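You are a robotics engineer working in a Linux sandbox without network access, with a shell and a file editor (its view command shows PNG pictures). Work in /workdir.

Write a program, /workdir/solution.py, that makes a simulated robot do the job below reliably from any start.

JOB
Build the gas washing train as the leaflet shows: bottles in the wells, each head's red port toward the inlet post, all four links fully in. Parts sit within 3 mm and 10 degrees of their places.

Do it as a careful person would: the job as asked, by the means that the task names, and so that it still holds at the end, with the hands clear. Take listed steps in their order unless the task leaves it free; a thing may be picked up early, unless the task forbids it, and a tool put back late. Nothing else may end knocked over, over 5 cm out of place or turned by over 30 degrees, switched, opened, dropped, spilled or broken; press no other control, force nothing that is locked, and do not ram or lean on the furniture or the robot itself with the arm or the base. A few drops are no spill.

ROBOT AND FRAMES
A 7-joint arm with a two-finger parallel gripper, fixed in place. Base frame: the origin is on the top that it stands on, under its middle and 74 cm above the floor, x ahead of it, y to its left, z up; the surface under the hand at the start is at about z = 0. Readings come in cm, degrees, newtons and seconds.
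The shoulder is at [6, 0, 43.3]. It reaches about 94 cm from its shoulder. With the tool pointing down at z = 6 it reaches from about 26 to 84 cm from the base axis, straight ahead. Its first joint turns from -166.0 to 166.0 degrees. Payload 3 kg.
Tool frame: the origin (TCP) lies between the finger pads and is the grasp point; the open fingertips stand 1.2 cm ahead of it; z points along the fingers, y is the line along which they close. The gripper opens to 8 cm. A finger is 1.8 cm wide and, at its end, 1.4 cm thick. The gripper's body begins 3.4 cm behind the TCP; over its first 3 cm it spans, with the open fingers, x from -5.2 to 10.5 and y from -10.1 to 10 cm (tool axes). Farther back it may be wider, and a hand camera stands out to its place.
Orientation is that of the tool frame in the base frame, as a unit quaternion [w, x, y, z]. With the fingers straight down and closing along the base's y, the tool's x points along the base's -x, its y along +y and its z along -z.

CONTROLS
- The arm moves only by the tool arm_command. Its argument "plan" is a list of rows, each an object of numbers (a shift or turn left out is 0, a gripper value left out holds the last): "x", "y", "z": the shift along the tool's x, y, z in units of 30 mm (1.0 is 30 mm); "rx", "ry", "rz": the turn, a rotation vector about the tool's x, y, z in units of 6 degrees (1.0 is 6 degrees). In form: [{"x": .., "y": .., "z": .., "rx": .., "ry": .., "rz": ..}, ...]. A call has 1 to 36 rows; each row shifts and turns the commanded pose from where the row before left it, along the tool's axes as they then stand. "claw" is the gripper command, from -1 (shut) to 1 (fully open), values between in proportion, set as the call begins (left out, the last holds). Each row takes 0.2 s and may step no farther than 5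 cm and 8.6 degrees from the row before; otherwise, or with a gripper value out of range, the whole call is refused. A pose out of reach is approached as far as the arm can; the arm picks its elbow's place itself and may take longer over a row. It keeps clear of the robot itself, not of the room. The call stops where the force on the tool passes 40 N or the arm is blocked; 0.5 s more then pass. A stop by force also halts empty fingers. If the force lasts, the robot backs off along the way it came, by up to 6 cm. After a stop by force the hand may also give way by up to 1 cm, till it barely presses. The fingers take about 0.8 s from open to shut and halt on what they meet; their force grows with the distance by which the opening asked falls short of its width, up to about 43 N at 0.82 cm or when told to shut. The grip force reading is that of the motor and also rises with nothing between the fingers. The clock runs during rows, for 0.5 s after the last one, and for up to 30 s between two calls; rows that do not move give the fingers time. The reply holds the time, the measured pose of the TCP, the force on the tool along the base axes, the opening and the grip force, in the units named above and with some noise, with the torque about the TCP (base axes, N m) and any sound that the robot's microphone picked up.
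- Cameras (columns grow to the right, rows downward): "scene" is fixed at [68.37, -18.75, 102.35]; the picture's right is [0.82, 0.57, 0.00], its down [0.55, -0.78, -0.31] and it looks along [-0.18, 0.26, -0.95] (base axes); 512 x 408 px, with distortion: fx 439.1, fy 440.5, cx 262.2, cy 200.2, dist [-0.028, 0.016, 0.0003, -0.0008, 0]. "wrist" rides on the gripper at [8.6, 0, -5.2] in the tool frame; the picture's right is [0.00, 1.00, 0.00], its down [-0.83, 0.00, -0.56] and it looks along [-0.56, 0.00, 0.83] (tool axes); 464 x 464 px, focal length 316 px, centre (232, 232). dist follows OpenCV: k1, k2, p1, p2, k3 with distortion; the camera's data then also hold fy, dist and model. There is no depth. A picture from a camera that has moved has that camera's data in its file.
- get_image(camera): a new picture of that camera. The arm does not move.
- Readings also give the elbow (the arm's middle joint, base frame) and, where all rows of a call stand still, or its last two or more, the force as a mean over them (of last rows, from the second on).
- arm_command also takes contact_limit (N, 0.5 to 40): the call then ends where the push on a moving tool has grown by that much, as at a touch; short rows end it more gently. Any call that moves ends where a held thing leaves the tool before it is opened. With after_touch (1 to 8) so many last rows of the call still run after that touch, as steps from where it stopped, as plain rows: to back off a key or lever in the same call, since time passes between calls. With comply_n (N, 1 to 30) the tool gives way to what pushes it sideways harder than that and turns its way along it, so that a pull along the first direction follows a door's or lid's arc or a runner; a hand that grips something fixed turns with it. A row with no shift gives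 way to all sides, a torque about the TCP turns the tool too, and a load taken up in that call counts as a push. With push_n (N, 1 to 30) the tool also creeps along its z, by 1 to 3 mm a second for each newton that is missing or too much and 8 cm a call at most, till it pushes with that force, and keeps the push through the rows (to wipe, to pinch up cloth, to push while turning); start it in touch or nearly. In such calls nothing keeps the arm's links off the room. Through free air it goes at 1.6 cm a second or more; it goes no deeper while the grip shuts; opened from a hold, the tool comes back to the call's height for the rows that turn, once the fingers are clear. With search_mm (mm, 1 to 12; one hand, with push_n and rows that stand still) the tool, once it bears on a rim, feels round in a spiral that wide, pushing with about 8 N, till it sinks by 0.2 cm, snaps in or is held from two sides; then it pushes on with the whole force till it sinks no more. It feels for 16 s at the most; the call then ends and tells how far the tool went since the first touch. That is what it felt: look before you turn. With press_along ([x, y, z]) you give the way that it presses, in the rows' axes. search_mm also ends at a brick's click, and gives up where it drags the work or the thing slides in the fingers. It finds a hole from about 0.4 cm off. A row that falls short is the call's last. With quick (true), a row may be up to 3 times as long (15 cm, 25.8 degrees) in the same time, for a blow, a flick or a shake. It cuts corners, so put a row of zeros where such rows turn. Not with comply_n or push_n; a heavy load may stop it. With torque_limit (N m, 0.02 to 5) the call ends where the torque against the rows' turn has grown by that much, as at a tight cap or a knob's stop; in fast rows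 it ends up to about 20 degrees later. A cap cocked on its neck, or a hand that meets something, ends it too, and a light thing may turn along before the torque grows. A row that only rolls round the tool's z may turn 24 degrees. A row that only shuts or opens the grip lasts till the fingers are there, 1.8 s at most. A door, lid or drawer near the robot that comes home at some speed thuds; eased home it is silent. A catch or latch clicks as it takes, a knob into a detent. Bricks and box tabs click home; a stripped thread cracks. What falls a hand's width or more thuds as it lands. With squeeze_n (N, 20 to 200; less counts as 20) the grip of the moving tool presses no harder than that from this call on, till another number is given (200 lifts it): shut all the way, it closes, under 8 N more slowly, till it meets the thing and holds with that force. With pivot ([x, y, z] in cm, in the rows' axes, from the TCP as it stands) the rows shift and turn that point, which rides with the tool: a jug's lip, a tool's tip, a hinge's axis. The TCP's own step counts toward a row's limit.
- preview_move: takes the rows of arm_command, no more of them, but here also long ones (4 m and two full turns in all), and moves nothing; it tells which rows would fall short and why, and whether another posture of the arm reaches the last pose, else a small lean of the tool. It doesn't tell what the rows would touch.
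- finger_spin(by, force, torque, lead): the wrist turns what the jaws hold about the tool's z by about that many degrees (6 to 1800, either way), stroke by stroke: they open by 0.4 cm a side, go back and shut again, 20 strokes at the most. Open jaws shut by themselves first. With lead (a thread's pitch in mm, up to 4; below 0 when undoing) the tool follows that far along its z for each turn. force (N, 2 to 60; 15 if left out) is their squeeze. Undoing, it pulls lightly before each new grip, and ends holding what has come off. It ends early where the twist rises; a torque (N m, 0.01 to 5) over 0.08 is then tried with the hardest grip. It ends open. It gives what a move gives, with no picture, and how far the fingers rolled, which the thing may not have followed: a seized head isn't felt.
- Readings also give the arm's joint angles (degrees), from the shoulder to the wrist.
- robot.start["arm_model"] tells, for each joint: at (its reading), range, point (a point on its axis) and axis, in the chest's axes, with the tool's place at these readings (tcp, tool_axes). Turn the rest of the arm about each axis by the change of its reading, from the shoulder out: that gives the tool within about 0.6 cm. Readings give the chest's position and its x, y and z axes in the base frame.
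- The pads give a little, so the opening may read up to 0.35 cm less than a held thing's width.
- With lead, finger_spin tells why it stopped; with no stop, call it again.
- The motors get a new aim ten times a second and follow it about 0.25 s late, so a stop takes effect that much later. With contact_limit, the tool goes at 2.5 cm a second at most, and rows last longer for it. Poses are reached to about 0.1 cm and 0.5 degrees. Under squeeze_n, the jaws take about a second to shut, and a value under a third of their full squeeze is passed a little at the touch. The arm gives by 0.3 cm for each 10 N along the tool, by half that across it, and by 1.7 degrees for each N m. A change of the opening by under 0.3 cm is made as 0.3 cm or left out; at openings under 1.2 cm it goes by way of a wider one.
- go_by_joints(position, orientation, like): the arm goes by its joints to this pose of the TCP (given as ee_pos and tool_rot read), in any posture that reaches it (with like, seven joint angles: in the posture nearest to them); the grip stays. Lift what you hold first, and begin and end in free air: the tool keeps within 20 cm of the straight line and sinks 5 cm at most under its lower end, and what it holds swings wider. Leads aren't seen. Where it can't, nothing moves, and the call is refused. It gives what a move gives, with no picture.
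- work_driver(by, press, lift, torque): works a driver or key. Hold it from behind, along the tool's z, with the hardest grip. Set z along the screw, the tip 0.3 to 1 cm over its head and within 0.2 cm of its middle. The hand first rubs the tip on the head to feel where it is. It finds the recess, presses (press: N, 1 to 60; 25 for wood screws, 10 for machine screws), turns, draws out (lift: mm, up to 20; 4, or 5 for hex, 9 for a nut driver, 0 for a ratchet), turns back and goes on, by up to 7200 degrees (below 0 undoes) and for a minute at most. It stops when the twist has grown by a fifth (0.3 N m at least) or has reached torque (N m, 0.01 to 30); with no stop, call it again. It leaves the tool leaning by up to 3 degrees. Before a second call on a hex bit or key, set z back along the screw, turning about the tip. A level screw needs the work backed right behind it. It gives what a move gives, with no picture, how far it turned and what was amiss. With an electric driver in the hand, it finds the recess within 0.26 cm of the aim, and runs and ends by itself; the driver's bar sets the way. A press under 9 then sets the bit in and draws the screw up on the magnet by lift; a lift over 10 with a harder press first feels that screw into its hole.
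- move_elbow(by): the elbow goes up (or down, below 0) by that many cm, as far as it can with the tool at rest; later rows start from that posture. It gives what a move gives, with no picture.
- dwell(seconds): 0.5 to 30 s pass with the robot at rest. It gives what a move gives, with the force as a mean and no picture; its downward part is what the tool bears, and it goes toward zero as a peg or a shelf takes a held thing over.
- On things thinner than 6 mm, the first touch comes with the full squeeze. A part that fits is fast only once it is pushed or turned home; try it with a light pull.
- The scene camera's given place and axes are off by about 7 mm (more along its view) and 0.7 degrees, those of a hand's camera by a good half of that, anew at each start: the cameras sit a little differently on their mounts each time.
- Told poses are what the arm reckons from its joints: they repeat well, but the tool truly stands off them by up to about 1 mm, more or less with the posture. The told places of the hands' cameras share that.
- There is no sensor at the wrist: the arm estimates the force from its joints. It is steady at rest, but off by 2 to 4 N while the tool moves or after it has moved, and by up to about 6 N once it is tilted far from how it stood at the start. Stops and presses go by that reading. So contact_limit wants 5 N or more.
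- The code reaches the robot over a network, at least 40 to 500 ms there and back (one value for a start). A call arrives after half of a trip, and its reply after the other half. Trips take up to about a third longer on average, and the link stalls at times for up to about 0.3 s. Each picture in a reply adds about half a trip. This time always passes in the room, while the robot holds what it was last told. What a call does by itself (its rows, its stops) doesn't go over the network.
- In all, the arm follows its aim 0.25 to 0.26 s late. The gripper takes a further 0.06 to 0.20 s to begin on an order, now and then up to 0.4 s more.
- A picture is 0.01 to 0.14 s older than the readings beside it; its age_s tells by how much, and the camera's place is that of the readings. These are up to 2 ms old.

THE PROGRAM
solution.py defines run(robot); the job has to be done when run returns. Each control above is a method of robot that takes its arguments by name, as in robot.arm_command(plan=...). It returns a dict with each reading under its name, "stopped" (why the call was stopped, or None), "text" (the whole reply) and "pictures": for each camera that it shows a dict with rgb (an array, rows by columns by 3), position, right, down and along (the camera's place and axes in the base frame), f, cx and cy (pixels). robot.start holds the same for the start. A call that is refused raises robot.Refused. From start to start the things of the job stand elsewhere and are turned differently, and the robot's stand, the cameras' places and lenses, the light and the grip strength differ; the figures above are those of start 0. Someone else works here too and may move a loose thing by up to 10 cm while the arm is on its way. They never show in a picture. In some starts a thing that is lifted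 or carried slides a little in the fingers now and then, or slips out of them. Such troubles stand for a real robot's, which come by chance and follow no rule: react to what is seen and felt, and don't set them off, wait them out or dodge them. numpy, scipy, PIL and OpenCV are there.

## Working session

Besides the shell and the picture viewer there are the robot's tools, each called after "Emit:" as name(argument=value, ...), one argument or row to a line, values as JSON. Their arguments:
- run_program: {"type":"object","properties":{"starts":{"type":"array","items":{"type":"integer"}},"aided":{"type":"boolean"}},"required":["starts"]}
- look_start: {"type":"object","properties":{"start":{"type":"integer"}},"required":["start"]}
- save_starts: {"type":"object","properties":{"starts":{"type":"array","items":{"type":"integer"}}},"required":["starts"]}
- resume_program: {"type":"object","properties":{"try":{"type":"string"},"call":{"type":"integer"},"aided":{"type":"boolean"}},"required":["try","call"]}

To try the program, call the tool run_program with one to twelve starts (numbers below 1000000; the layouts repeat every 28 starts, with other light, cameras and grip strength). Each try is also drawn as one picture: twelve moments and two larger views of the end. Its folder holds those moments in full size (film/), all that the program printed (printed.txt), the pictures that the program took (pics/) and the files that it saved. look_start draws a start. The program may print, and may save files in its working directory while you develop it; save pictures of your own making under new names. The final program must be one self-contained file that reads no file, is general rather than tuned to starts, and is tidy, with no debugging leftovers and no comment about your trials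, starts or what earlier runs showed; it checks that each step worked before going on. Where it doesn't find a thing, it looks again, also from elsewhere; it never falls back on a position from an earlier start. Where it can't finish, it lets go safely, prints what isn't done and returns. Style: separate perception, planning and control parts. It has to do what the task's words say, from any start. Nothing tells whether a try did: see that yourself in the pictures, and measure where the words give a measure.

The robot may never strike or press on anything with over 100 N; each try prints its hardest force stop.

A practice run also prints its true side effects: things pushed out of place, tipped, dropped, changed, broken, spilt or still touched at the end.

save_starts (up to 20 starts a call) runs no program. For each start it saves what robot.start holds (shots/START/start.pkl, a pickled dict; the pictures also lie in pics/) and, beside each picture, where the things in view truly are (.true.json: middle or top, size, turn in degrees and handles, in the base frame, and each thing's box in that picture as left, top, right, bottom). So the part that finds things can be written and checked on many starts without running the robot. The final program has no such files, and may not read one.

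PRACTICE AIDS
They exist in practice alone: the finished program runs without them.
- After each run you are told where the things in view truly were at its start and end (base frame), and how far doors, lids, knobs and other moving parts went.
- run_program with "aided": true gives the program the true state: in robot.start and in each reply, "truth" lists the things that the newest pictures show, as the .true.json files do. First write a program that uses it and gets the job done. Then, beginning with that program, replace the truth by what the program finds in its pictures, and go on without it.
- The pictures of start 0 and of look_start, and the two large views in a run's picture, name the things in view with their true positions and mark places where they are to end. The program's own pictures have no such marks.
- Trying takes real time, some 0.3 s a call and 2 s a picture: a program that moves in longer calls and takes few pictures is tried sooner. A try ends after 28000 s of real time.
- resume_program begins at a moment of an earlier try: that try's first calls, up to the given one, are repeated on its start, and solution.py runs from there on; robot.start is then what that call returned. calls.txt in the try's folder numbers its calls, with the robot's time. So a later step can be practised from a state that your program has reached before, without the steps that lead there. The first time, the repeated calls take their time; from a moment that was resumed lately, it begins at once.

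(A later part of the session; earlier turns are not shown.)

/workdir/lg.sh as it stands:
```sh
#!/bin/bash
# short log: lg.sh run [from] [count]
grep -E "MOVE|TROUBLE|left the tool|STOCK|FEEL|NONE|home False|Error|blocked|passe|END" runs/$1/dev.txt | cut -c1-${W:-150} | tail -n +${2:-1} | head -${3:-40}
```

```bash
cd /workdir && python3 - <<'EOF'
import glob,re,numpy as np
for f in sorted(glob.glob('runs/015*/dev.txt')):
    for l in open(f):
        m=re.search(r'held v\d+ \[(.*?)\] d \[(.*?)\] rot \[(.*?)\] ERR\[(.*?)\] tt(\d+)',l)
        if m:
            d,r,e=[np.array(m[i].split(),float) for i in (2,3,4)]
            if np.linalg.norm(d)>.15 or np.abs(r).max()>1 or np.linalg.norm(e)>.27: print(f[9:16],l.strip()[:150])
        if 'FEEL' in l or 'home False' in l: print(f[9:16],l.strip()[:150])
EOF
grep -h -B2 "left the tool" runs/015*/dev.txt | cut -c1-150
```

```text
start0/ 120.9 #72   FEEL [65.13 13.64  9.44]
start0/ 167.5 #94   FEEL [70.52 13.51  9.47]
start0/ 266.3 #154   held v44 [0.79 0.39] d [-0.01 -0.04 -0.05] rot [ 0.   -4.27 -0.  ] ERR[ 0.37 -0.07  0.12] tt0 w 3.29
start18 465.9 #278   held v85 [0.82 0.41] d [-0.1  -0.    0.29] rot [ 0.    7.59 -0.  ] ERR[-0.24  0.06 -0.28] tt0 w 3.14
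start18 486.1 #281   FEEL [48.28 13.81 10.59]
start18 487.4 #282   home False off [-0.4   0.13  0.66] F [-0.1 -1.3  0.9]
start18 489.1 #284   held v86 [0.82 0.41] d [-0.01 -0.   -0.05] rot [-0. -0. -0.] ERR[-0.21 -0.04 -0.24] tt1 w 3.14
start18 504.4 #290   FEEL [48.64 13.71  9.51]
start21 186.9 #120   FEEL [70.68 13.7   9.45]
start5/ 189.8 #100   held v34 [0.6  0.18] d [ 0.1  -0.01  0.83] rot [-0.  5.  0.] ERR[-0.01  0.1  -0.82] tt90 w 3.04
start5/ 228.9 #122   held v39 [0.81 0.43] d [-0.08  0.    0.03] rot [0.   2.86 0.  ] ERR[0.06 0.   0.01] tt0 w 3.07
start5/ 314.6 #165   FEEL [70.58 13.61  9.35]
start8/ 440.3 #254   held v71 [0.38 0.25] d [-0.02 -0.   -0.05] rot [ 0. -0.  0.] ERR[0.2  0.19 0.05] tt1 w 1.26
  92.0 #46   confirm v20 link [0.79 0.75] d [-0.02 -0.02  0.  ] (2.22 -6.99 1.00 t0.0 y48.5) ERR[-0.05 -0.08  0.02] tt0
 103.0 #54   held v21 [0.5  0.75] d [-0.   -0.03  0.02] rot [0. 0. 0.] ERR[-0.01 -0.09  0.08] tt0 w 1.26
 105.1 #55   stop: stopped in row 7: the held thing left the tool; the commanded pose is now the measured one F [0.7, 0.2, -0.7] w 0.0
--
 170.1 #94   confirm v33 bottle [0.85 0.  ] d [-0.04 -0.03  0.  ] (12.77 -7.27 1.00 t0.0 y-65.6) ERR[ 0.01 -0.02  0.07] tt0
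 173.8 #96   confirm v34 bottle [0.93 0.65] d [-0.02  0.    0.  ] (12.76 -7.26 1.00 t0.0 y-69.2) ERR[-0.01 -0.02  0.07] tt0
 180.6 #100   stop: stopped in row 6: the held thing left the tool; the commanded pose is now the measured one F [-0.9, -0.8, -2.6] w 0.0
--
  63.4 #38   confirm v16 link [0.79 0.  ] d [-0.05 -0.02  0.  ] (1.84 -7.41 1.00 t0.0 y168.0) ERR[-0.03 -0.07 -0.06] tt0
  67.8 #40   confirm v17 link [0.76 0.76] d [-0.03 -0.    0.  ] (1.82 -7.41 1.00 t0.0 y166.7) ERR[-0.05 -0.08 -0.06] tt0
  74.6 #44   stop: stopped in row 6: the held thing left the tool; the commanded pose is now the measured one F [-0.2, -1.7, 0.7] w 0.0
--
 135.0 #88   confirm v28 bottle [0.86 0.  ] d [0.02 0.   0.  ] (0.12 7.37 1.00 t0.0 y3.7) ERR[ 0.07  0.02 -0.02] tt0
 138.4 #90   confirm v29 bottle [0.93 0.64] d [-0.03 -0.02  0.  ] (0.09 7.34 1.00 t0.0 y12.4) ERR[ 0.04 -0.   -0.02] tt0
 144.2 #94   stop: stopped in row 5: the held thing left the tool; the commanded pose is now the measured one F [0.2, -0.7, 0.7] w 0.0
```

```bash
cd /workdir && W=170 ./lg.sh 015_start5 1 12; sed -n '/MOVE 0/,/MOVE 1 /p' runs/015_start5/dev.txt | cut -c1-170;  ./lg.sh 015_start5 20 6; grep -B7 -A2 FEEL runs/015_start0/dev.txt | cut -c1-150
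```

```text
  73.7 #40 STOCK 18 views; missing []
  73.7 #40 MOVE 0 link (-9.33 -7.89 1.00 t0.0 y9.3) PARK (-18.00 -15.70 1.00 t0.0 y0.0) w4.4 lean 0/0 cost 1.0 0.4 0.9 cpu 1
 106.8 #59 MOVE 1 bottle (-31.89 -19.52 1.76 t90.9 y0.7) PARK (-21.28 4.85 2.60 t90.0 y-30.0) w3.2 lean 1/0 cost 0.0 1.6 2.2 cpu 4
 127.6 #68 TROUBLE no clear way was found
 139.9 #73   held v25 NONE
 143.2 #75   held v26 NONE
 160.6 #86 STOCK 31 views; missing []
 160.6 #86 MOVE 2 bottle (-28.52 6.26 2.60 t90.0 y-89.8) PARK (-21.28 4.85 2.60 t90.0 y-30.0) w3.2 lean 0/0 cost 0.0 1.0 1.6 cpu 4
 186.3 #98   held v33 NONE
 198.0 #105 MOVE 3 bottle (-21.46 4.98 2.60 t90.0 y150.2) SEAT (5.60 0.00 2.20 t0.0 y-45.0) w3.2 lean 32/58 cost 0.5 0.9 1.2 cpu 3
 236.3 #127 MOVE 4 bottle (-20.16 -4.02 1.00 t0.0 y-6.9) SEAT (0.00 0.00 2.20 t0.0 y-150.0) w3.2 lean 0/0 cost 0.0 0.7 0.2 cpu 1
 268.8 #147 MOVE 5 bottle (-14.91 7.90 1.00 t0.0 y-8.4) SEAT (11.20 -0.00 2.20 t0.0 y150.0) w3.2 lean 0/0 cost 0.0 0.2 0.2 cpu 1
  73.7 #40 MOVE 0 link (-9.33 -7.89 1.00 t0.0 y9.3) PARK (-18.00 -15.70 1.00 t0.0 y0.0) w4.4 lean 0/0 cost 1.0 0.4 0.9 cpu 1
  81.3 #44   confirm v18 link [0.88 0.58] d [0.07 0.09 0.  ] (-9.25 -7.80 1.00 t0.0 y9.0) ERR[-0.09  0.04 -0.11] tt0
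  85.7 #46   confirm v19 link [0.88 0.4 ] d [-0.03  0.03  0.  ] (-9.28 -7.77 1.00 t0.0 y9.3) ERR[-0.12  0.07 -0.11] tt0
  94.7 #52   held v20 [0.86 0.69] d [-0.   -0.03 -0.03] rot [-0. -0. -0.] ERR[-0.1   0.14 -0.03] tt0 w 4.29
  98.8 #54   held v21 [0.86 0.5 ] d [ 0.01 -0.01 -0.02] rot [ 0.  0. -0.] ERR[-0.01  0.11 -0.01] tt0 w 4.29
 103.5 #56   stop: stopped in row 9: the force on the tool changed by as much as was asked; the commanded pos F [1.5, -1.9, 1.5] w 4.29
 106.8 #59   confirm v22 link [0.88 0.58] d [-0.01 -0.03  0.  ] (-18.01 -15.73 1.00 t0.0 y-0.7) ERR[-0.05  0.   -0.11] tt0
 106.8 #59 MOVE 1 bottle (-31.89 -19.52 1.76 t90.9 y0.7) PARK (-21.28 4.85 2.60 t90.0 y-30.0) w3.2 lean 1/0 cost 0.0 1.6 2.2 cpu 4
 513.9 #291 MOVE 12 link (-1.39 -17.29 1.00 t0.0 y8.2) SEAT (2.80 -0.00 11.60 t0.0 y0.0) w1.3 lean 0/0 cost 0.0 0.1 0.1 cpu 0
 541.5 #310 MOVE 13 link (-18.01 -15.73 1.00 t0.0 y-0.7) SEAT (-2.80 0.00 11.60 t0.0 y0.0) w1.3 lean 0/0 cost 0.0 0.4 0.1 cpu 0
 567.8 #329 MOVE 14 link (2.78 11.57 1.64 t90.0 y-136.3) PARK (-19.20 7.00 1.64 t90.0 y90.0) w4.4 lean 15/15 cost 0.0 1.3 0.8 cpu 2
 604.5 #349 MOVE 15 link (-19.20 7.11 1.64 t90.0 y91.6) PARK (-21.50 -11.00 1.00 t0.0 y0.0) w4.4 lean 24/66 cost 0.0 1.2 1.8 cpu 1
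 637.2 #365 TROUBLE no clear way was found
 647.2 #369 TROUBLE no clear way was found
 100.7 #59   confirm v22 bottle [0.93 0.69] d [-0.01  0.04  0.  ] (-22.88 -0.70 1.00 t0.0 y1.1) ERR[-0.04  0.04  0.04] tt0
 110.9 #66   held v23 [0.87 0.69] d [ 0.    0.04 -0.04] rot [0. 0. 0.] ERR[-0.03  0.04  0.05] tt0 w 3.06
 110.9 #66    ring [ 0.01 -0.08  0.  ]
 110.9 #66   seat at (5.61 -0.08 2.20 t0.0 y105.0)
 114.5 #69   held v24 [0.91 0.62] d [ 0.01  0.01 -0.  ] rot [ 0. -0.  0.] ERR[0.01 0.07 0.05] tt0 w 3.06
 117.2 #71   stop: stopped in row 4: the force on the tool changed by as much as was asked; the commanded pos F [0.5, 1.4, 1.2] w 3.06
 120.9 #72   stop: stopped in row 5: it sank and bears again, or is held from two sides; the commanded pose i F [0.6, 0.2, 0.1] w 3.06
 120.9 #72   FEEL [65.13 13.64  9.44]
 122.1 #73   stop: stopped in row 2: the force on the tool changed by as much as was asked; the commanded pos F [1.3, 1.1, -0.2] w 3.06
 122.1 #73   home True off [0.01 0.19 0.01] F [ 1.3  1.1 -0.2]
--
 129.6 #79   confirm v26 bottle [0.85 0.  ] d [-0.04 -0.07  0.  ] (-14.66 6.83 1.00 t0.0 y-10.9) ERR[-0.01 -0.03  0.04] tt0
 133.1 #81   confirm v27 bottle [0.9  0.75] d [-0.02  0.04  0.  ] (-14.68 6.87 1.00 t0.0 y-14.4) ERR[-0.03  0.01  0.04] tt0
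 142.6 #88   held v28 [0.77 0.56] d [-0.    0.   -0.04] rot [0. 0. 0.] ERR[-0.04  0.03  0.12] tt0 w 3.15
 142.6 #88    ring [ 0.04 -0.03  0.  ]
 142.6 #88   seat at (11.24 -0.03 2.20 t0.0 y165.0)
 145.9 #91   held v29 [0.85 0.59] d [ 0.01  0.01 -0.01] rot [-0.  0. -0.] ERR[-0.09  0.02  0.13] tt0 w 3.15
 148.7 #93   stop: stopped in row 4: the force on the tool changed by as much as was asked; the commanded pos F [0.4, 0.4, -1.4] w 3.15
 167.5 #94   FEEL [70.52 13.51  9.47]
 168.7 #95   stop: stopped in row 2: the force on the tool changed by as much as was asked; the commanded pos F [1.4, -0.7, 1.6] w 3.13
 168.7 #95   home True off [-0.25 -0.06  0.01] F [ 1.4 -0.7  1.6]
```

```bash
cd /workdir; ls; wc -l src/*
```

```text
base.py
build.py
dev.py
draw.py
ed.py
exp1.py
exp2.py
exp3.py
exp4.py
exp5.py
exp6.py
exp7.py
geo.py
lg.sh
lib.py
m0.npy
meas.py
mont.py
o1.txt
o2.txt
pics
rl.py
runs
scenes
shots
solution.py
src
start0
summ.py
t1.py
t10.py
t11.py
t2.py
t3.py
t4.py
t5.py
t6.py
t7.py
t8.py
t9.py
truth.py
up.py
v
   143 src/a1_model.py
   165 src/a2_solids.py
   180 src/b1_view.py
   157 src/b2_fit.py
   396 src/b3_parts.py
   115 src/c1_kin.py
    41 src/c2_world.py
    80 src/c3_path.py
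   290 src/c4_grasp.py
    90 src/d1_arm.py
   191 src/d2_look.py
   216 src/d3_work.py
  2064 total
```

```bash
cd /workdir; cat src/a1_model.py src/a2_solids.py src/b1_view.py src/b2_fit.py
```

```text
"""Builds the gas washing train: bottles into the wells, heads onto the bottles, links into the ports.

Lengths are in cm, angles in degrees, poses are 4 x 4 matrices in the base frame.
The file has four parts: the model of the kit, perception, planning and control.
"""
import copy
import itertools
from dataclasses import dataclass, replace

import cv2
import numpy as np
from scipy.ndimage import correlate1d, map_coordinates
from scipy.optimize import least_squares
from scipy.spatial.transform import Rotation

# ======================================================================================
# Model: frames and the dimensions of the kit
# ======================================================================================

UP = np.array([0.0, 0.0, 1.0])
STAGES = ("bottle", "head", "link")

# Kit frame: on the table under the second well, x along the wells away from the inlet post.
BOARD_TOP, BOARD_MIDDLE, BOARD_HALF = 1.0, (0.0, -3.0), (31.0, 14.5)
BLOCK_TOP, BLOCK_HALF = 5.2, (13.6, 3.3)
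POST_X, WELL_X, WELL_FLOOR, WELL_RADIUS = -11.2, (-5.6, 0.0, 5.6, 11.2), 2.2, 1.73
TRAIN_TOP, PORT_OFFSET, PORT_DEPTH = 12.8, 0.9, 1.2
STRIP_Y, STRIP_TOP, STRIP_HALF = -12.5, 2.15, (14.2, 1.1)
STRIP_HOLES, STRIP_HOLE_RADIUS = (-12.7, -8.9, -5.5, -1.7, 1.7, 5.5, 8.9, 12.7), 0.35
RACK_X, RACK_Y, RACK_TOP, RACK_HALF = 23.5, (-12.3, -6.1, 0.1, 6.3), 9.4, (2.3, 12.2)

# Bottle frame: in the middle of its foot, z toward the mouth.
BOTTLE_RADIUS, BOTTLE_HEIGHT, BAND_RADIUS, BAND_Z, BAND_WIDTH = 1.6, 8.6, 1.62, 7.65, 0.6
# Head frame: in the middle of its top face, z up, the red port toward -x.
HEAD_RADIUS, HEAD_HEIGHT, HEAD_LENGTH, RED_RADIUS, PORT_RADIUS = 1.7, 2.0, 9.0, 0.73, 0.45
PLUG_RADIUS, PLUG_END, TUBE_RADIUS = 1.3, 3.3, 0.25
# Link frame: midway between the tips of its legs, x along the bridge, z toward the blue grip.
LEG_X, LEG_RADIUS, LEG_LENGTH = 1.9, 0.3, 2.9
GRIP_Z, GRIP_HALF, GRIP_ROUNDING = 3.6, np.array([1.06, 0.64, 0.89]), 0.16

# The leaflet leans backward. Its frame: in the middle of its lower edge, y toward its back.
LEAFLET_WIDTH, LEAFLET_LENGTH, LEAFLET_SLOPE, LEAFLET_HEIGHT = 42.0, 29.7, 62.0, 26.5
LEAFLET_PRINTS = ((-15.9, 10.25), (-14.2, 9.65), (-12.5, 8.95), (-10.85, 8.35), (-8.15, 13.6), (-3.15, 11.9),
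                  (-1.0, 11.0), (1.15, 10.2), (3.3, 9.4), (10.2, 6.85), (12.6, 6.85), (15.0, 6.85), (17.4, 6.85))


def unit(v):
    v = np.asarray(v, float)
    return v / np.maximum(np.linalg.norm(v, axis=-1, keepdims=True), 1e-9)


def pose(position=(0, 0, 0), axes=None):
    result = np.eye(4)
    result[:3, 3] = position
    if axes is not None:
        result[:3, :3] = axes
    return result


def shift(x=0.0, y=0.0, z=0.0):
    return pose((x, y, z))


def turn(axis, degrees):
    i, j = {"x": (1, 2), "y": (2, 0), "z": (0, 1)}[axis]
    result = np.eye(4)
    result[i, i] = result[j, j] = np.cos(np.radians(degrees))
    result[j, i] = np.sin(np.radians(degrees))
    result[i, j] = -result[j, i]
    return result


def nudge(six):
    """The pose for a shift and a rotation vector."""
    return pose(six[:3], cv2.Rodrigues(np.radians(np.asarray(six[3:6], float)))[0])


def inverse(frame):
    return pose(-frame[:3, :3].T @ frame[:3, 3], frame[:3, :3].T)


def carry(frame, points):
    """Points of a frame, expressed in its parent."""
    return np.asarray(points, float) @ frame[:3, :3].T + frame[:3, 3]


def moved(frame, vector):
    return pose(vector) @ frame


def frame_along(position, z):
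    """A frame with the given z axis and a level y axis."""
    z = unit(z)
    y = np.cross(UP, z)
    y = unit(y) if np.linalg.norm(y) > 1e-4 else np.array([0.0, 1.0, 0.0])
    return pose(position, np.c_[np.cross(y, z), y, z])


def angle_between(a, b):
    return np.degrees(np.arccos(np.clip(unit(a) @ unit(b), -1, 1)))


def pose_gap(a, b):
    """Distance and angle between two poses."""
    cosine = (np.trace(a[:3, :3].T @ b[:3, :3]) - 1) / 2
    return np.linalg.norm(a[:3, 3] - b[:3, 3]), np.degrees(np.arccos(np.clip(cosine, -1, 1)))


def heading(vector):
    return np.degrees(np.arctan2(vector[1], vector[0]))


def circle(radius, count=32, centre=(0, 0, 0)):
    angles = np.linspace(0, 2 * np.pi, count, endpoint=False)
    return np.c_[radius * np.cos(angles), radius * np.sin(angles), np.zeros(count)] + centre


@dataclass(eq=False)
class Part:
    kind: str
    pose: np.ndarray
    level: bool = False  # it is known to stand or lie on something level
    seated: bool = False
    moves: int = 0

    @property
    def mark(self):
        """The middle of its coloured feature."""
        return carry(self.pose, [0, 0, {"bottle": BAND_Z, "head": 0.0, "link": GRIP_Z}[self.kind]])

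    @property
    def tilt(self):
        return angle_between(self.pose[:3, 2], UP)

    @property
    def upright(self):
        return self.tilt < 20


class Trouble(Exception):
    """A step did not work out; the scene has to be looked at again."""


@dataclass
class Solid:
    """A box, or a cylinder round its frame's z axis. Upright parts can stand in a holed one."""
    frame: np.ndarray
    half: np.ndarray
    round: bool = False
    holed: bool = False
    floor: bool = False

    def distance(self, points):
        local = np.abs((points - self.frame[:3, 3]) @ self.frame[:3, :3])
        if self.round:
            excess = np.stack([np.hypot(local[..., 0], local[..., 1]), local[..., 2]], -1) - self.half[1:]
        else:
            excess = local - self.half
        return np.linalg.norm(np.maximum(excess, 0), axis=-1) + np.minimum(excess.max(-1), 0)

    def hides(self, eye, points):
        """Which points it hides from the eye."""
        half = self.half * ([0.9, 0.9, 1] if self.round else 1) - 0.08
        start = (eye - self.frame[:3, 3]) @ self.frame[:3, :3]
        way = (points - eye) @ self.frame[:3, :3] + 1e-9
        first, second = (-half - start) / way, (half - start) / way
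        enter, leave = np.minimum(first, second).max(-1), np.maximum(first, second).min(-1)
        return (enter < leave) & (enter > 0) & (enter < 1 - 0.3 / np.linalg.norm(way, axis=-1))

    def surface(self, spacing):
        """Points on its surface."""
        steps = [np.linspace(-h, h, int(np.ceil(2 * h / spacing)) + 1) for h in self.half]
        if self.round:
            count = max(6, int(2 * np.pi * self.half[0] / spacing))
            rings = [circle(self.half[0], count, (0, 0, z)) for z in steps[2]]
            return carry(self.frame, np.concatenate(rings + [[[0, 0, -self.half[2]], [0, 0, self.half[2]]]]))
        grid = np.stack(np.meshgrid(*steps), -1).reshape(-1, 3)
        return carry(self.frame, grid[(np.abs(grid) > self.half - 1e-6).any(1)])


def box(frame, x, y, z, **marks):
    """The box that spans the ranges x, y and z of a frame."""
    spans = np.array([x, y, z], float)
    return Solid(frame @ pose(spans.mean(1)), np.abs(spans[:, 1] - spans[:, 0]) / 2, **marks)


def cylinder(frame, x, y, z, radius, **marks):
    return Solid(frame @ shift(x, y, np.mean(z)), np.array([radius, radius, abs(z[1] - z[0]) / 2]), True, **marks)


def span(middle, half):
    return middle - half, middle + half


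def part_solids(kind, frame):
    if kind == "bottle":
        return [cylinder(frame, 0, 0, (0, BOTTLE_HEIGHT), BOTTLE_RADIUS, holed=True)]
    if kind == "head":
        return [cylinder(frame, 0, 0, (-HEAD_HEIGHT, 0), HEAD_RADIUS, holed=True),
                cylinder(frame, 0, 0, (-PLUG_END, -HEAD_HEIGHT), PLUG_RADIUS),
                cylinder(frame, -PORT_OFFSET, 0, (-HEAD_LENGTH, -PLUG_END), TUBE_RADIUS)]
    legs = [cylinder(frame, x, 0, (0, GRIP_Z), LEG_RADIUS) for x in (-LEG_X, LEG_X)]
    bridge = box(frame, span(0, LEG_X), span(0, LEG_RADIUS), span(GRIP_Z, LEG_RADIUS))
    return legs + [bridge, Solid(frame @ shift(z=GRIP_Z), GRIP_HALF)]


def stand_solids():
    base = np.eye(4)
    return [box(base, (-22, 14.5), (-13.5, 23), (6.3, 10.3)), cylinder(base, 3, 0, (0, 7), 10.0),
            cylinder(base, 5, 0, (10, 24), 8.5), cylinder(base, 6, 0, (24, 50), 8.0),
            cylinder(base, -17, 18, (10, 140), 4.5)]


def kit_solids(kit):
    rack_y = np.mean(RACK_Y)
    sides = [box(kit, span(RACK_X, RACK_HALF[0]), span(rack_y + s * (RACK_HALF[1] - 0.3), 0.3), (1, RACK_TOP))
             for s in (-1, 1)]
    return sides + [
        box(kit, (-200, 200), (-200, 200), (-50, 0), floor=True),
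        box(kit, span(BOARD_MIDDLE[0], BOARD_HALF[0]), span(BOARD_MIDDLE[1], BOARD_HALF[1]), (-1, BOARD_TOP),
            floor=True),
        box(kit, span(0, BLOCK_HALF[0]), span(0, BLOCK_HALF[1]), (0, BLOCK_TOP), holed=True),
        box(kit, span(0, STRIP_HALF[0]), span(STRIP_Y, STRIP_HALF[1]), (0, STRIP_TOP), holed=True),
        box(kit, span(RACK_X, RACK_HALF[0]), span(rack_y, RACK_HALF[1]), (RACK_TOP - 0.7, RACK_TOP), holed=True),
        cylinder(kit, POST_X, 0, (BLOCK_TOP, TRAIN_TOP), HEAD_RADIUS, holed=True),
        box(kit, (POST_X - 3.5, POST_X), span(0, 0.6), (6.3, 8.5))]


def room_solids(kit):
    """The walls behind and beside the kit and the shelf over the back of the table, each with a wide margin."""
    return [box(kit, (-200, 200), (46, 200), (-50, 200)), box(kit, (62, 200), (-200, 200), (-50, 200)),
            box(kit, (-200, 200), (18, 200), (64, 200))]


def leaflet_solids(leaflet):
    """The sheet, with the room behind it where its prop stands."""
    sheet = leaflet @ turn("x", LEAFLET_SLOPE)
    return [box(sheet, span(0, LEAFLET_WIDTH / 2 + 0.3), (-8, LEAFLET_LENGTH + 0.5), (-17, 0.1))]


class Scene:
    """What is known of the table: the kit's frame, the leaflet's frame and the loose parts."""

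    def __init__(self):
        self.kit, self.leaflet, self.parts = None, None, []

    def of_kind(self, kind, seated=None):
        return [p for p in self.parts if p.kind == kind and seated in (None, p.seated)]

    def fixtures(self):
        if self.kit is None:
            return stand_solids() + [box(np.eye(4), (-200, 200), (-200, 200), (-1, LEAFLET_HEIGHT))]
        solids = stand_solids() + room_solids(self.kit) + kit_solids(self.kit)
        if self.leaflet is None:
            return solids + [box(self.kit, (-35, 40), (16, 60), (0, LEAFLET_HEIGHT))]
        return solids + leaflet_solids(self.leaflet)

    def solids(self, without=()):
        loose = [s for p in self.parts if p not in without for s in part_solids(p.kind, p.pose)]
        return self.fixtures() + loose

    def loose_solids(self, without=()):
        return [s for p in self.parts if p not in without and not p.seated for s in part_solids(p.kind, p.pose)]

    def screens(self, without=()):
        """The solids that can hide a part from the camera."""
        return self.solids(without=[*without, *self.of_kind("bottle"), *self.of_kind("link")])

    def seat(self, kind, index):
        """The pose of a part in the finished train."""
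        if kind == "bottle":
            return self.kit @ shift(WELL_X[index], 0, WELL_FLOOR)
        if kind == "head":
            return self.kit @ shift(WELL_X[index], 0, TRAIN_TOP)
        return self.kit @ shift(WELL_X[index] - PORT_OFFSET - LEG_X, 0, TRAIN_TOP - PORT_DEPTH)

    def seat_of(self, part):
        """The index of the seat that a part is in, or None."""
        for index in range(4):
            seat = self.seat(part.kind, index)
            if np.linalg.norm(part.mark - Part(part.kind, seat).mark) < 0.6 and part.tilt < 10:
                yaw = angle_between(part.pose[:3, 0], seat[:3, 0])
                if {"bottle": 0, "head": yaw, "link": min(yaw, 180 - yaw)}[part.kind] < 9:
                    return index
        return None

    def open_seats(self, kind):
        return sorted(set(range(4)) - {self.seat_of(part) for part in self.of_kind(kind, seated=True)})

    def seated_at(self, kind, index):
        return next(part for part in self.of_kind(kind, seated=True) if self.seat_of(part) == index)

    def head_sites(self):
        """Where a head can stand: in the rack, or on a bottle in a well."""
        rack = [self.kit @ shift(RACK_X, y, RACK_TOP + HEAD_HEIGHT) for y in RACK_Y]
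        return rack + [self.seat("head", index) for index in range(4)]

    def missing(self):
        return [kind for kind in STAGES if len(self.of_kind(kind)) < 4]

    def is_near(self, point):
        """Whether a point is on or round the board, where a part may be."""
        return (np.abs(carry(inverse(self.kit), point)[:2] - BOARD_MIDDLE) < np.add(BOARD_HALF, 20)).all()

    def finished_train(self):
        return [s for kind in STAGES for index in range(4) for s in part_solids(kind, self.seat(kind, index))]


# ======================================================================================
# Perception
# ======================================================================================


def camera_pose(picture):
    axes = Rotation.from_matrix(np.c_[picture["right"], picture["down"], picture["along"]])
    return pose(picture["position"], axes.as_matrix())


class View:
    """A picture, its camera, and the colour channels that the searches use."""

    def __init__(self, picture, told=None):
        self.told = camera_pose(picture) if told is None else told
        self.correct(np.zeros(6))
        self.focal = np.array([picture["f"], picture.get("fy", picture["f"])])
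        self.centre = np.array([picture["cx"], picture["cy"]])
        self.distortion = picture.get("dist")
        rgb = cv2.GaussianBlur(np.asarray(picture["rgb"], np.float32), (0, 0), 0.6)
        self.size = np.array(rgb.shape[1::-1])
        bright = rgb[rgb.mean(2) > np.percentile(rgb.mean(2), 70)]
        tint = np.median(bright / bright.mean(1, keepdims=True), axis=0)
        red, green, blue = cv2.split(rgb / tint.astype(np.float32))
        self.grey = np.log((red + green + blue) / 3 + 12)
        self.light = (red + green + blue) / 3 / np.median(bright)
        self.blue_mask = np.clip(6 * (blue - np.maximum(red, green)) / (blue + 25) - 0.4, 0, 1)
        self.red_mask = np.clip(6 * (red - np.maximum(green, blue)) / (red + 25) - 0.5, 0, 1)
        self.blue_edge = (blue - (red + green) / 2) / np.median(bright)
        self.red_edge = (red - (green + blue) / 2) / np.median(bright)
        self.busy = np.clip(np.hypot(*np.gradient(self.grey)), 0, 0.08) / 0.08
        self.hidden = np.zeros(self.grey.shape, np.uint8)

    def correct(self, error):
        """Applies the camera's error on its mount: a shift and a turn in its own axes."""
        self.pose = self.told @ nudge(error)
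        self.eye = self.pose[:3, 3]

    def project(self, points, camera=None):
        camera = self.pose if camera is None else camera
        local = (np.asarray(points, float) - camera[:3, 3]) @ camera[:3, :3]
        flat = local[..., :2] / np.maximum(local[..., 2:], 0.5)
        if self.distortion is not None:
            k1, k2, p1, p2, k3 = self.distortion
            x, y = np.clip(flat[..., 0], -1.2, 1.2), np.clip(flat[..., 1], -1.2, 1.2)
            r = x * x + y * y
            gain = 1 + r * (k1 + r * (k2 + r * k3))
            flat = np.stack([x * gain + 2 * p1 * x * y + p2 * (r + 2 * x * x),
                             y * gain + p1 * (r + 2 * y * y) + 2 * p2 * x * y], -1)
        return np.where(local[..., 2:] > 0.5, flat * self.focal + self.centre, -1000.0)

    def ray(self, pixels):
        flat = (np.asarray(pixels, float) - self.centre) / self.focal
        return unit(np.concatenate([flat, np.ones(flat.shape[:-1] + (1,))], -1) @ self.pose[:3, :3].T)

    def scale(self, point):
        """Pixels per cm at a point."""
        return self.focal[0] / max((point - self.eye) @ self.pose[:3, 2], 1.0)

    def covers(self, pixels):
        return ((pixels > 2) & (pixels < self.size - 3)).all(-1)

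    def shows(self, pixels):
        inside = self.covers(pixels)
        index = np.where(inside[..., None], np.rint(pixels), 0).astype(int)
        return inside & (self.hidden[index[..., 1], index[..., 0]] == 0)

    def sees(self, points, solids):
        """Which points are in the picture with nothing in front of them."""
        result = self.shows(self.project(points))
        for solid in solids:
            result &= ~solid.hides(self.eye, points)
        return result

    def without_fingers(self):
        """The view for what lies between the fingers, which they can't hide."""
        view = copy.copy(self)
        view.hidden = np.zeros_like(self.hidden)
        return view

    def hide(self, points):
        """Marks the convex outline of the points as hidden."""
        cv2.fillConvexPoly(self.hidden, cv2.convexHull(np.rint(self.project(points)).astype(np.int32)), 1)


class HandCamera:
    """Turns pictures from the hand's camera into views that agree with the arm's readings."""

    def __init__(self, picture, tool):
        self.mount = inverse(tool) @ camera_pose(picture)
        self.error = None

    def view(self, picture, position, opening):
        tool = pose(position, camera_pose(picture)[:3, :3] @ self.mount[:3, :3].T)
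        view = View(picture, tool @ self.mount)
        view.tool, slack = tool, 0.5
        if self.error is not None:
            view.correct(self.error)
            slack = 0.1
        for side, (near, far) in itertools.product((-1, 1), ((0, 4), (4, 8))):
            profile = ((-slack, 1.2), (1.4 + slack, 1.2), (-slack, -0.7), (1.5 + slack, -0.7),
                       (0.5 - slack, -0.6), (2.0 + slack, -0.6), (0.8 - slack, -3.4), (2.8 + slack, -2.3))[near:far]
            view.hide(carry(tool, [(x, side * (opening / 2 + y), z + slack)
                                   for x in (-0.95 - slack, 0.95 + slack) for y, z in profile]))
        return view


def sample(image, pixels):
    return map_coordinates(image, [pixels[..., 1], pixels[..., 0]], order=1, mode="nearest")


def evidence(views, images, frames, points):
    """For each frame, the mean of the images at its points, summed over the views."""
    placed = np.asarray(points, float) @ frames[:, :3, :3].transpose(0, 2, 1) + frames[:, None, :3, 3]
    total = np.zeros(len(frames))
    for view, image in zip(views, images):
        pixels = view.project(placed)
        total += (sample(image, pixels) * view.shows(pixels)).mean(1)
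    return total


def frames_around(frame, xs, ys, yaws):
    shifts = np.array([shift(x, y) for x in xs for y in ys])
    return (frame @ shifts[:, None] @ np.array([turn("z", yaw) for yaw in yaws])).reshape(-1, 4, 4)


def spread(image, pixels):
    """The image's bright spots, widened for a coarse search."""
    return cv2.GaussianBlur(cv2.dilate(image, np.ones((3, 3))), (0, 0), pixels)


def find_leaflet(views, kit):
    """The leaflet's frame from the blue links printed on it, or None."""
    prints = carry(turn("x", LEAFLET_SLOPE), np.c_[LEAFLET_PRINTS, np.zeros(len(LEAFLET_PRINTS))])
    frame = kit @ shift(3, 20)
    views = [v for v in views if v.shows(v.project(carry(frame, prints))).any()]
    for extent, step, blur in (((20, 12, 30), (0.7, 0.6, 2.5), 3.0), ((1.2, 1, 4), (0.15, 0.1, 0.5), 1.5)):
        frames = frames_around(frame, *(np.arange(-e, e + 0.01, s) for e, s in zip(extent, step)))
        score = evidence(views, [spread(v.blue_mask, blur) for v in views], frames, prints)
        frame = frames[score.argmax()]
    return frame if score.max() > 0.8 else None


def map_from_above(view, image, xs, ys, z):
    """The image as it would look on the level plane at height z, and where that is in view."""
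    grid = np.stack(np.broadcast_arrays(xs[None, :], ys[:, None], z), -1)
    pixels = view.project(grid)
    return sample(image, pixels).astype(np.float32), view.shows(pixels)


def find_kit(views):
    """The kit's frame to a cm or two: a dark board with a light strip and a row of red ports."""
    cell = 0.5
    xs, ys = np.arange(-30, 125, cell), np.arange(-110, 110, cell)
    contrast, ports, seen = (np.zeros((len(ys), len(xs)), np.float32) for _ in range(3))
    for view in views:
        grey, visible = map_from_above(view, view.grey, xs, ys, 1.5)
        red, red_visible = map_from_above(view, 0.15 * view.red_mask, xs, ys, RACK_TOP + HEAD_HEIGHT)
        contrast += np.clip(grey - cv2.GaussianBlur(grey, (0, 0), 3 / cell), -0.15, 0.15) * visible
        ports += cv2.GaussianBlur(cv2.dilate(red * red_visible, np.ones((3, 3))), (0, 0), 0.6 / cell)
        seen += visible
    contrast, ports = contrast / np.maximum(seen, 1), ports / np.maximum(seen, 1)
    v, u = np.mgrid[-80:81, -80:81] * cell
    best = (-np.inf, None)
    for yaw in range(0, 360, 2):
        x, y = (np.stack([u, v], -1) @ turn("z", yaw)[:2, :2]).transpose(2, 0, 1)
        outside = np.maximum(np.abs(x - BOARD_MIDDLE[0]) - BOARD_HALF[0], np.abs(y - BOARD_MIDDLE[1]) - BOARD_HALF[1])
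        off_strip = np.maximum(np.abs(x) - STRIP_HALF[0], np.abs(y - STRIP_Y) - STRIP_HALF[1])
        dots = sum(np.hypot(x - RACK_X + 0.8, y - rack_y) < 0.6 for rack_y in RACK_Y) * 1.0
        shape = sum(sign * zone / zone.sum() for sign, zone in (
            (1, np.abs(outside - 1) < 0.8), (-1, np.abs(outside + 1) < 0.8),
            (1, off_strip < 0), (-1, np.abs(off_strip - 1.2) < 0.8)))
        score = (cv2.filter2D(contrast, -1, shape.astype(np.float32), borderType=cv2.BORDER_CONSTANT)
                 + cv2.filter2D(ports, -1, (dots / dots.sum()).astype(np.float32), borderType=cv2.BORDER_CONSTANT))
        _, value, _, (column, row) = cv2.minMaxLoc(score)
        if value > best[0]:
            best = (value, shift(xs[column], ys[row]) @ turn("z", yaw))
    return best


@dataclass
class Outline:
    """Points of a model's outline, and where a picture shows that outline."""
    view: View
    points: np.ndarray
    normals: np.ndarray
    pixels: np.ndarray
    sought: int

    def misfit(self, frame, camera=None):
        return ((self.view.project(carry(frame, self.points), camera) - self.pixels) * self.normals).sum(1)


def outline_normals(view, frame, points, tangents, outward):
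    """The pixels of model points, and the outline's outward normals in the picture."""
    pixels = view.project(carry(frame, points))
    along = unit(view.project(carry(frame, points + 0.01 * tangents)) - pixels)
    normals = np.c_[along[:, 1], -along[:, 0]]
    side = ((view.project(carry(frame, points + 0.01 * outward)) - pixels) * normals).sum(1)
    return pixels, normals * np.where(side < 0, -1, 1)[:, None]


def trace_outline(view, image, frame, curve, reach, pattern, least, solids=()):
    """Searches across a curve (points, tangents, outward) for a pattern in the image.

    The pattern is "rise" or "fall" (going outward), "step" (either), or a stripe's width in pixels.
    """
    shown = view.sees(carry(frame, curve[0]), solids)
    points = curve[0][shown]
    pixels, normals = outline_normals(view, frame, *(column[shown] for column in curve))
    if isinstance(pattern, str):
        kernel = np.array([-0.5, -0.5, 0, 0.5, 0.5]) * (-1 if pattern == "fall" else 1)
    else:
        inner, outer = 2 * int(max(pattern, 2)) + 1, 4 + int(pattern / 3)
        kernel = np.r_[np.full(outer, -0.5 / outer), np.full(inner, 1 / inner), np.full(outer, -0.5 / outer)]
    steps, rim = int(2 * reach), len(kernel) // 2
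    offsets = np.arange(-steps - rim, steps + rim + 1) / 2
    profile = sample(image, pixels[:, None] + normals[:, None] * offsets[None, :, None])
    response, offsets = correlate1d(profile, kernel, axis=1)[:, rim:-rim], offsets[rim:-rim]
    if pattern == "step":
        response = np.abs(response)
    best = (response * (1 - 0.4 * (offsets / reach) ** 2)).argmax(1).clip(1, len(offsets) - 2)
    before, peak, after = (response[np.arange(len(best)), best + i] for i in (-1, 0, 1))
    fine = offsets[best] + 0.5 * np.clip((after - before) / np.maximum(4 * peak - 2 * (before + after), 1e-6), -1, 1)
    found = peak > least
    return Outline(view, points[found], normals[found], (pixels + normals * fine[:, None])[found], len(points))


def ring(radius, centre=(0, 0, 0), count=24):
    spokes = circle(1.0, count)
    return spokes * radius + centre, np.cross(UP, spokes), spokes


def joined(curves):
    return tuple(np.concatenate(column) for column in zip(*curves))


def flanks(view, frame, radius, heights, x=0.0):
    """The two straight sides of the outline of a cylinder along the frame's z."""
    eye = (carry(inverse(frame), view.eye) - [x, 0, 0]) * [1, 1, 0]
    cosine = min(radius / max(np.linalg.norm(eye), 1e-6), 1.0)
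    curves = []
    for side in (-1, 1):
        out = unit(eye) * cosine + side * np.cross(UP, unit(eye)) * np.sqrt(1 - cosine ** 2)
        points = np.outer(heights, UP) + out * radius + [x, 0, 0]
        curves.append((points, np.tile(UP, (len(points), 1)), np.tile(out, (len(points), 1))))
    return joined(curves)


def fit_pose(frame, tracer, reaches, freedom, pivot):
    """Fits a frame to the outlines that tracer(frame, reach) finds, for each reach in turn.

    freedom: how far the frame is expected to be off along and about the axes of the frame `pivot`.
    """
    back, freedom = inverse(pivot) @ frame, np.asarray(freedom, float)
    free, values = np.flatnonzero(freedom), np.zeros(6)

    def placed(x):
        values[free] = x
        return pivot @ nudge(values) @ back

    def misfit(x):
        candidate = placed(x)
        return np.concatenate([o.misfit(candidate) for o in outlines] + [x / freedom[free]])

    x, outlines = np.zeros(len(free)), []
    for reach in reaches:
        outlines = tracer(frame, reach)
        if sum(len(o.points) for o in outlines) < 8:
            break
        for _ in range(3):
            errors = misfit(x)
            slopes = np.array([(misfit(x + step) - errors) / step.sum() for step in np.diag(freedom[free] * 1e-3)]).T
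            weights = 1 / np.sqrt(1 + (errors / max(0.7, reach / 3)) ** 2)
            weights[-len(free):] = 1
            x = x - np.linalg.lstsq(slopes * weights[:, None], errors * weights, rcond=None)[0]
        frame = placed(x)
    return frame


def kit_outlines(view, kit, reach):
    """The strip's holes, the wells and the inlet post's top in a picture."""
    holes = joined([ring(STRIP_HOLE_RADIUS, (x, STRIP_Y, STRIP_TOP), 12) for x in STRIP_HOLES])
    wells = joined([ring(WELL_RADIUS, (x, 0, BLOCK_TOP), 16) for x in WELL_X])
    return [trace_outline(view, view.light, kit, holes, reach, "rise", 0.08),
            trace_outline(view, view.light, kit, wells, reach, "step", 0.025),
            trace_outline(view, view.light, kit, top_rim(view, kit, (POST_X, 0, TRAIN_TOP)), reach, "fall", 0.08)]


def top_rim(view, frame, centre):
    """The far half of a head's top edge, which stands out against what lies behind it."""
    points, tangents, spokes = ring(HEAD_RADIUS - 0.02, centre - 0.04 * UP, 36)
    far = (unit(carry(inverse(frame), view.eye) - points) * spokes).sum(1) < 0
    return points[far], tangents[far], spokes[far]


def match_strip(view, kit):
    """The kit's frame as this picture alone puts the strip's holes, or None if it shows too few."""
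    holes = np.array([(x, STRIP_Y, STRIP_TOP) for x in STRIP_HOLES])
    holes = holes[view.shows(view.project(carry(kit, holes)))]
    if len(holes) < 4:
        return None
    steps = np.arange(-1.4, 1.41, 0.1)
    frames = [kit @ shift(x, y + STRIP_Y) @ turn("z", yaw) @ shift(y=-STRIP_Y)
              for x in steps for y in steps for yaw in np.arange(-2, 2.1, 0.5)]
    probe = holes[:, None] + np.r_[[[0, 0, 0]], circle(0.65, 6)]
    grey = sample(view.grey, view.project(np.array([carry(frame, probe) for frame in frames])))
    depth = np.clip(grey[..., 1:].min(-1) - grey[..., 0], 0, 1.2).sum(1)
    return frames[depth.argmax()] if depth.max() > 1.5 else None


def calibrate(views, kit):
    """Fits the kit's frame and the error of the hand camera's mount together, to pictures from many sides."""
    holes = np.array([(x, STRIP_Y, STRIP_TOP) for x in STRIP_HOLES])
    outlines = []
    for view in views:
        matched = match_strip(view, kit)
        if matched is not None:
            pixels = view.project(carry(matched, holes))
            shown = view.shows(pixels)
            outlines += [Outline(view, holes[shown], np.tile(n, (shown.sum(), 1)), pixels[shown], 0) for n in np.eye(2)]
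    if len(outlines) < 6:
        return None, None

    def misfit(x):
        frame, mount = kit @ nudge(x[6:]), nudge(x[:6])
        expected = x / [0.5, 0.5, 0.5, 0.5, 0.5, 0.5, 2, 2, 0.03, 0.01, 0.01, 2]
        return np.concatenate([o.misfit(frame, o.view.told @ mount) for o in outlines] + [expected])

    x = np.zeros(12)
    for reach in (0, 4, 2.5, 2):
        if reach:
            outlines = [o for view in views for o in kit_outlines(view, kit @ nudge(x[6:]), reach)]
        x = least_squares(misfit, x, loss="cauchy", f_scale=0.6 if reach else 3.0).x
        for view in views:
            view.correct(x[:6])
    return kit @ nudge(x[6:] * [1, 1, 1, 0, 0, 1]), x[:6]
```

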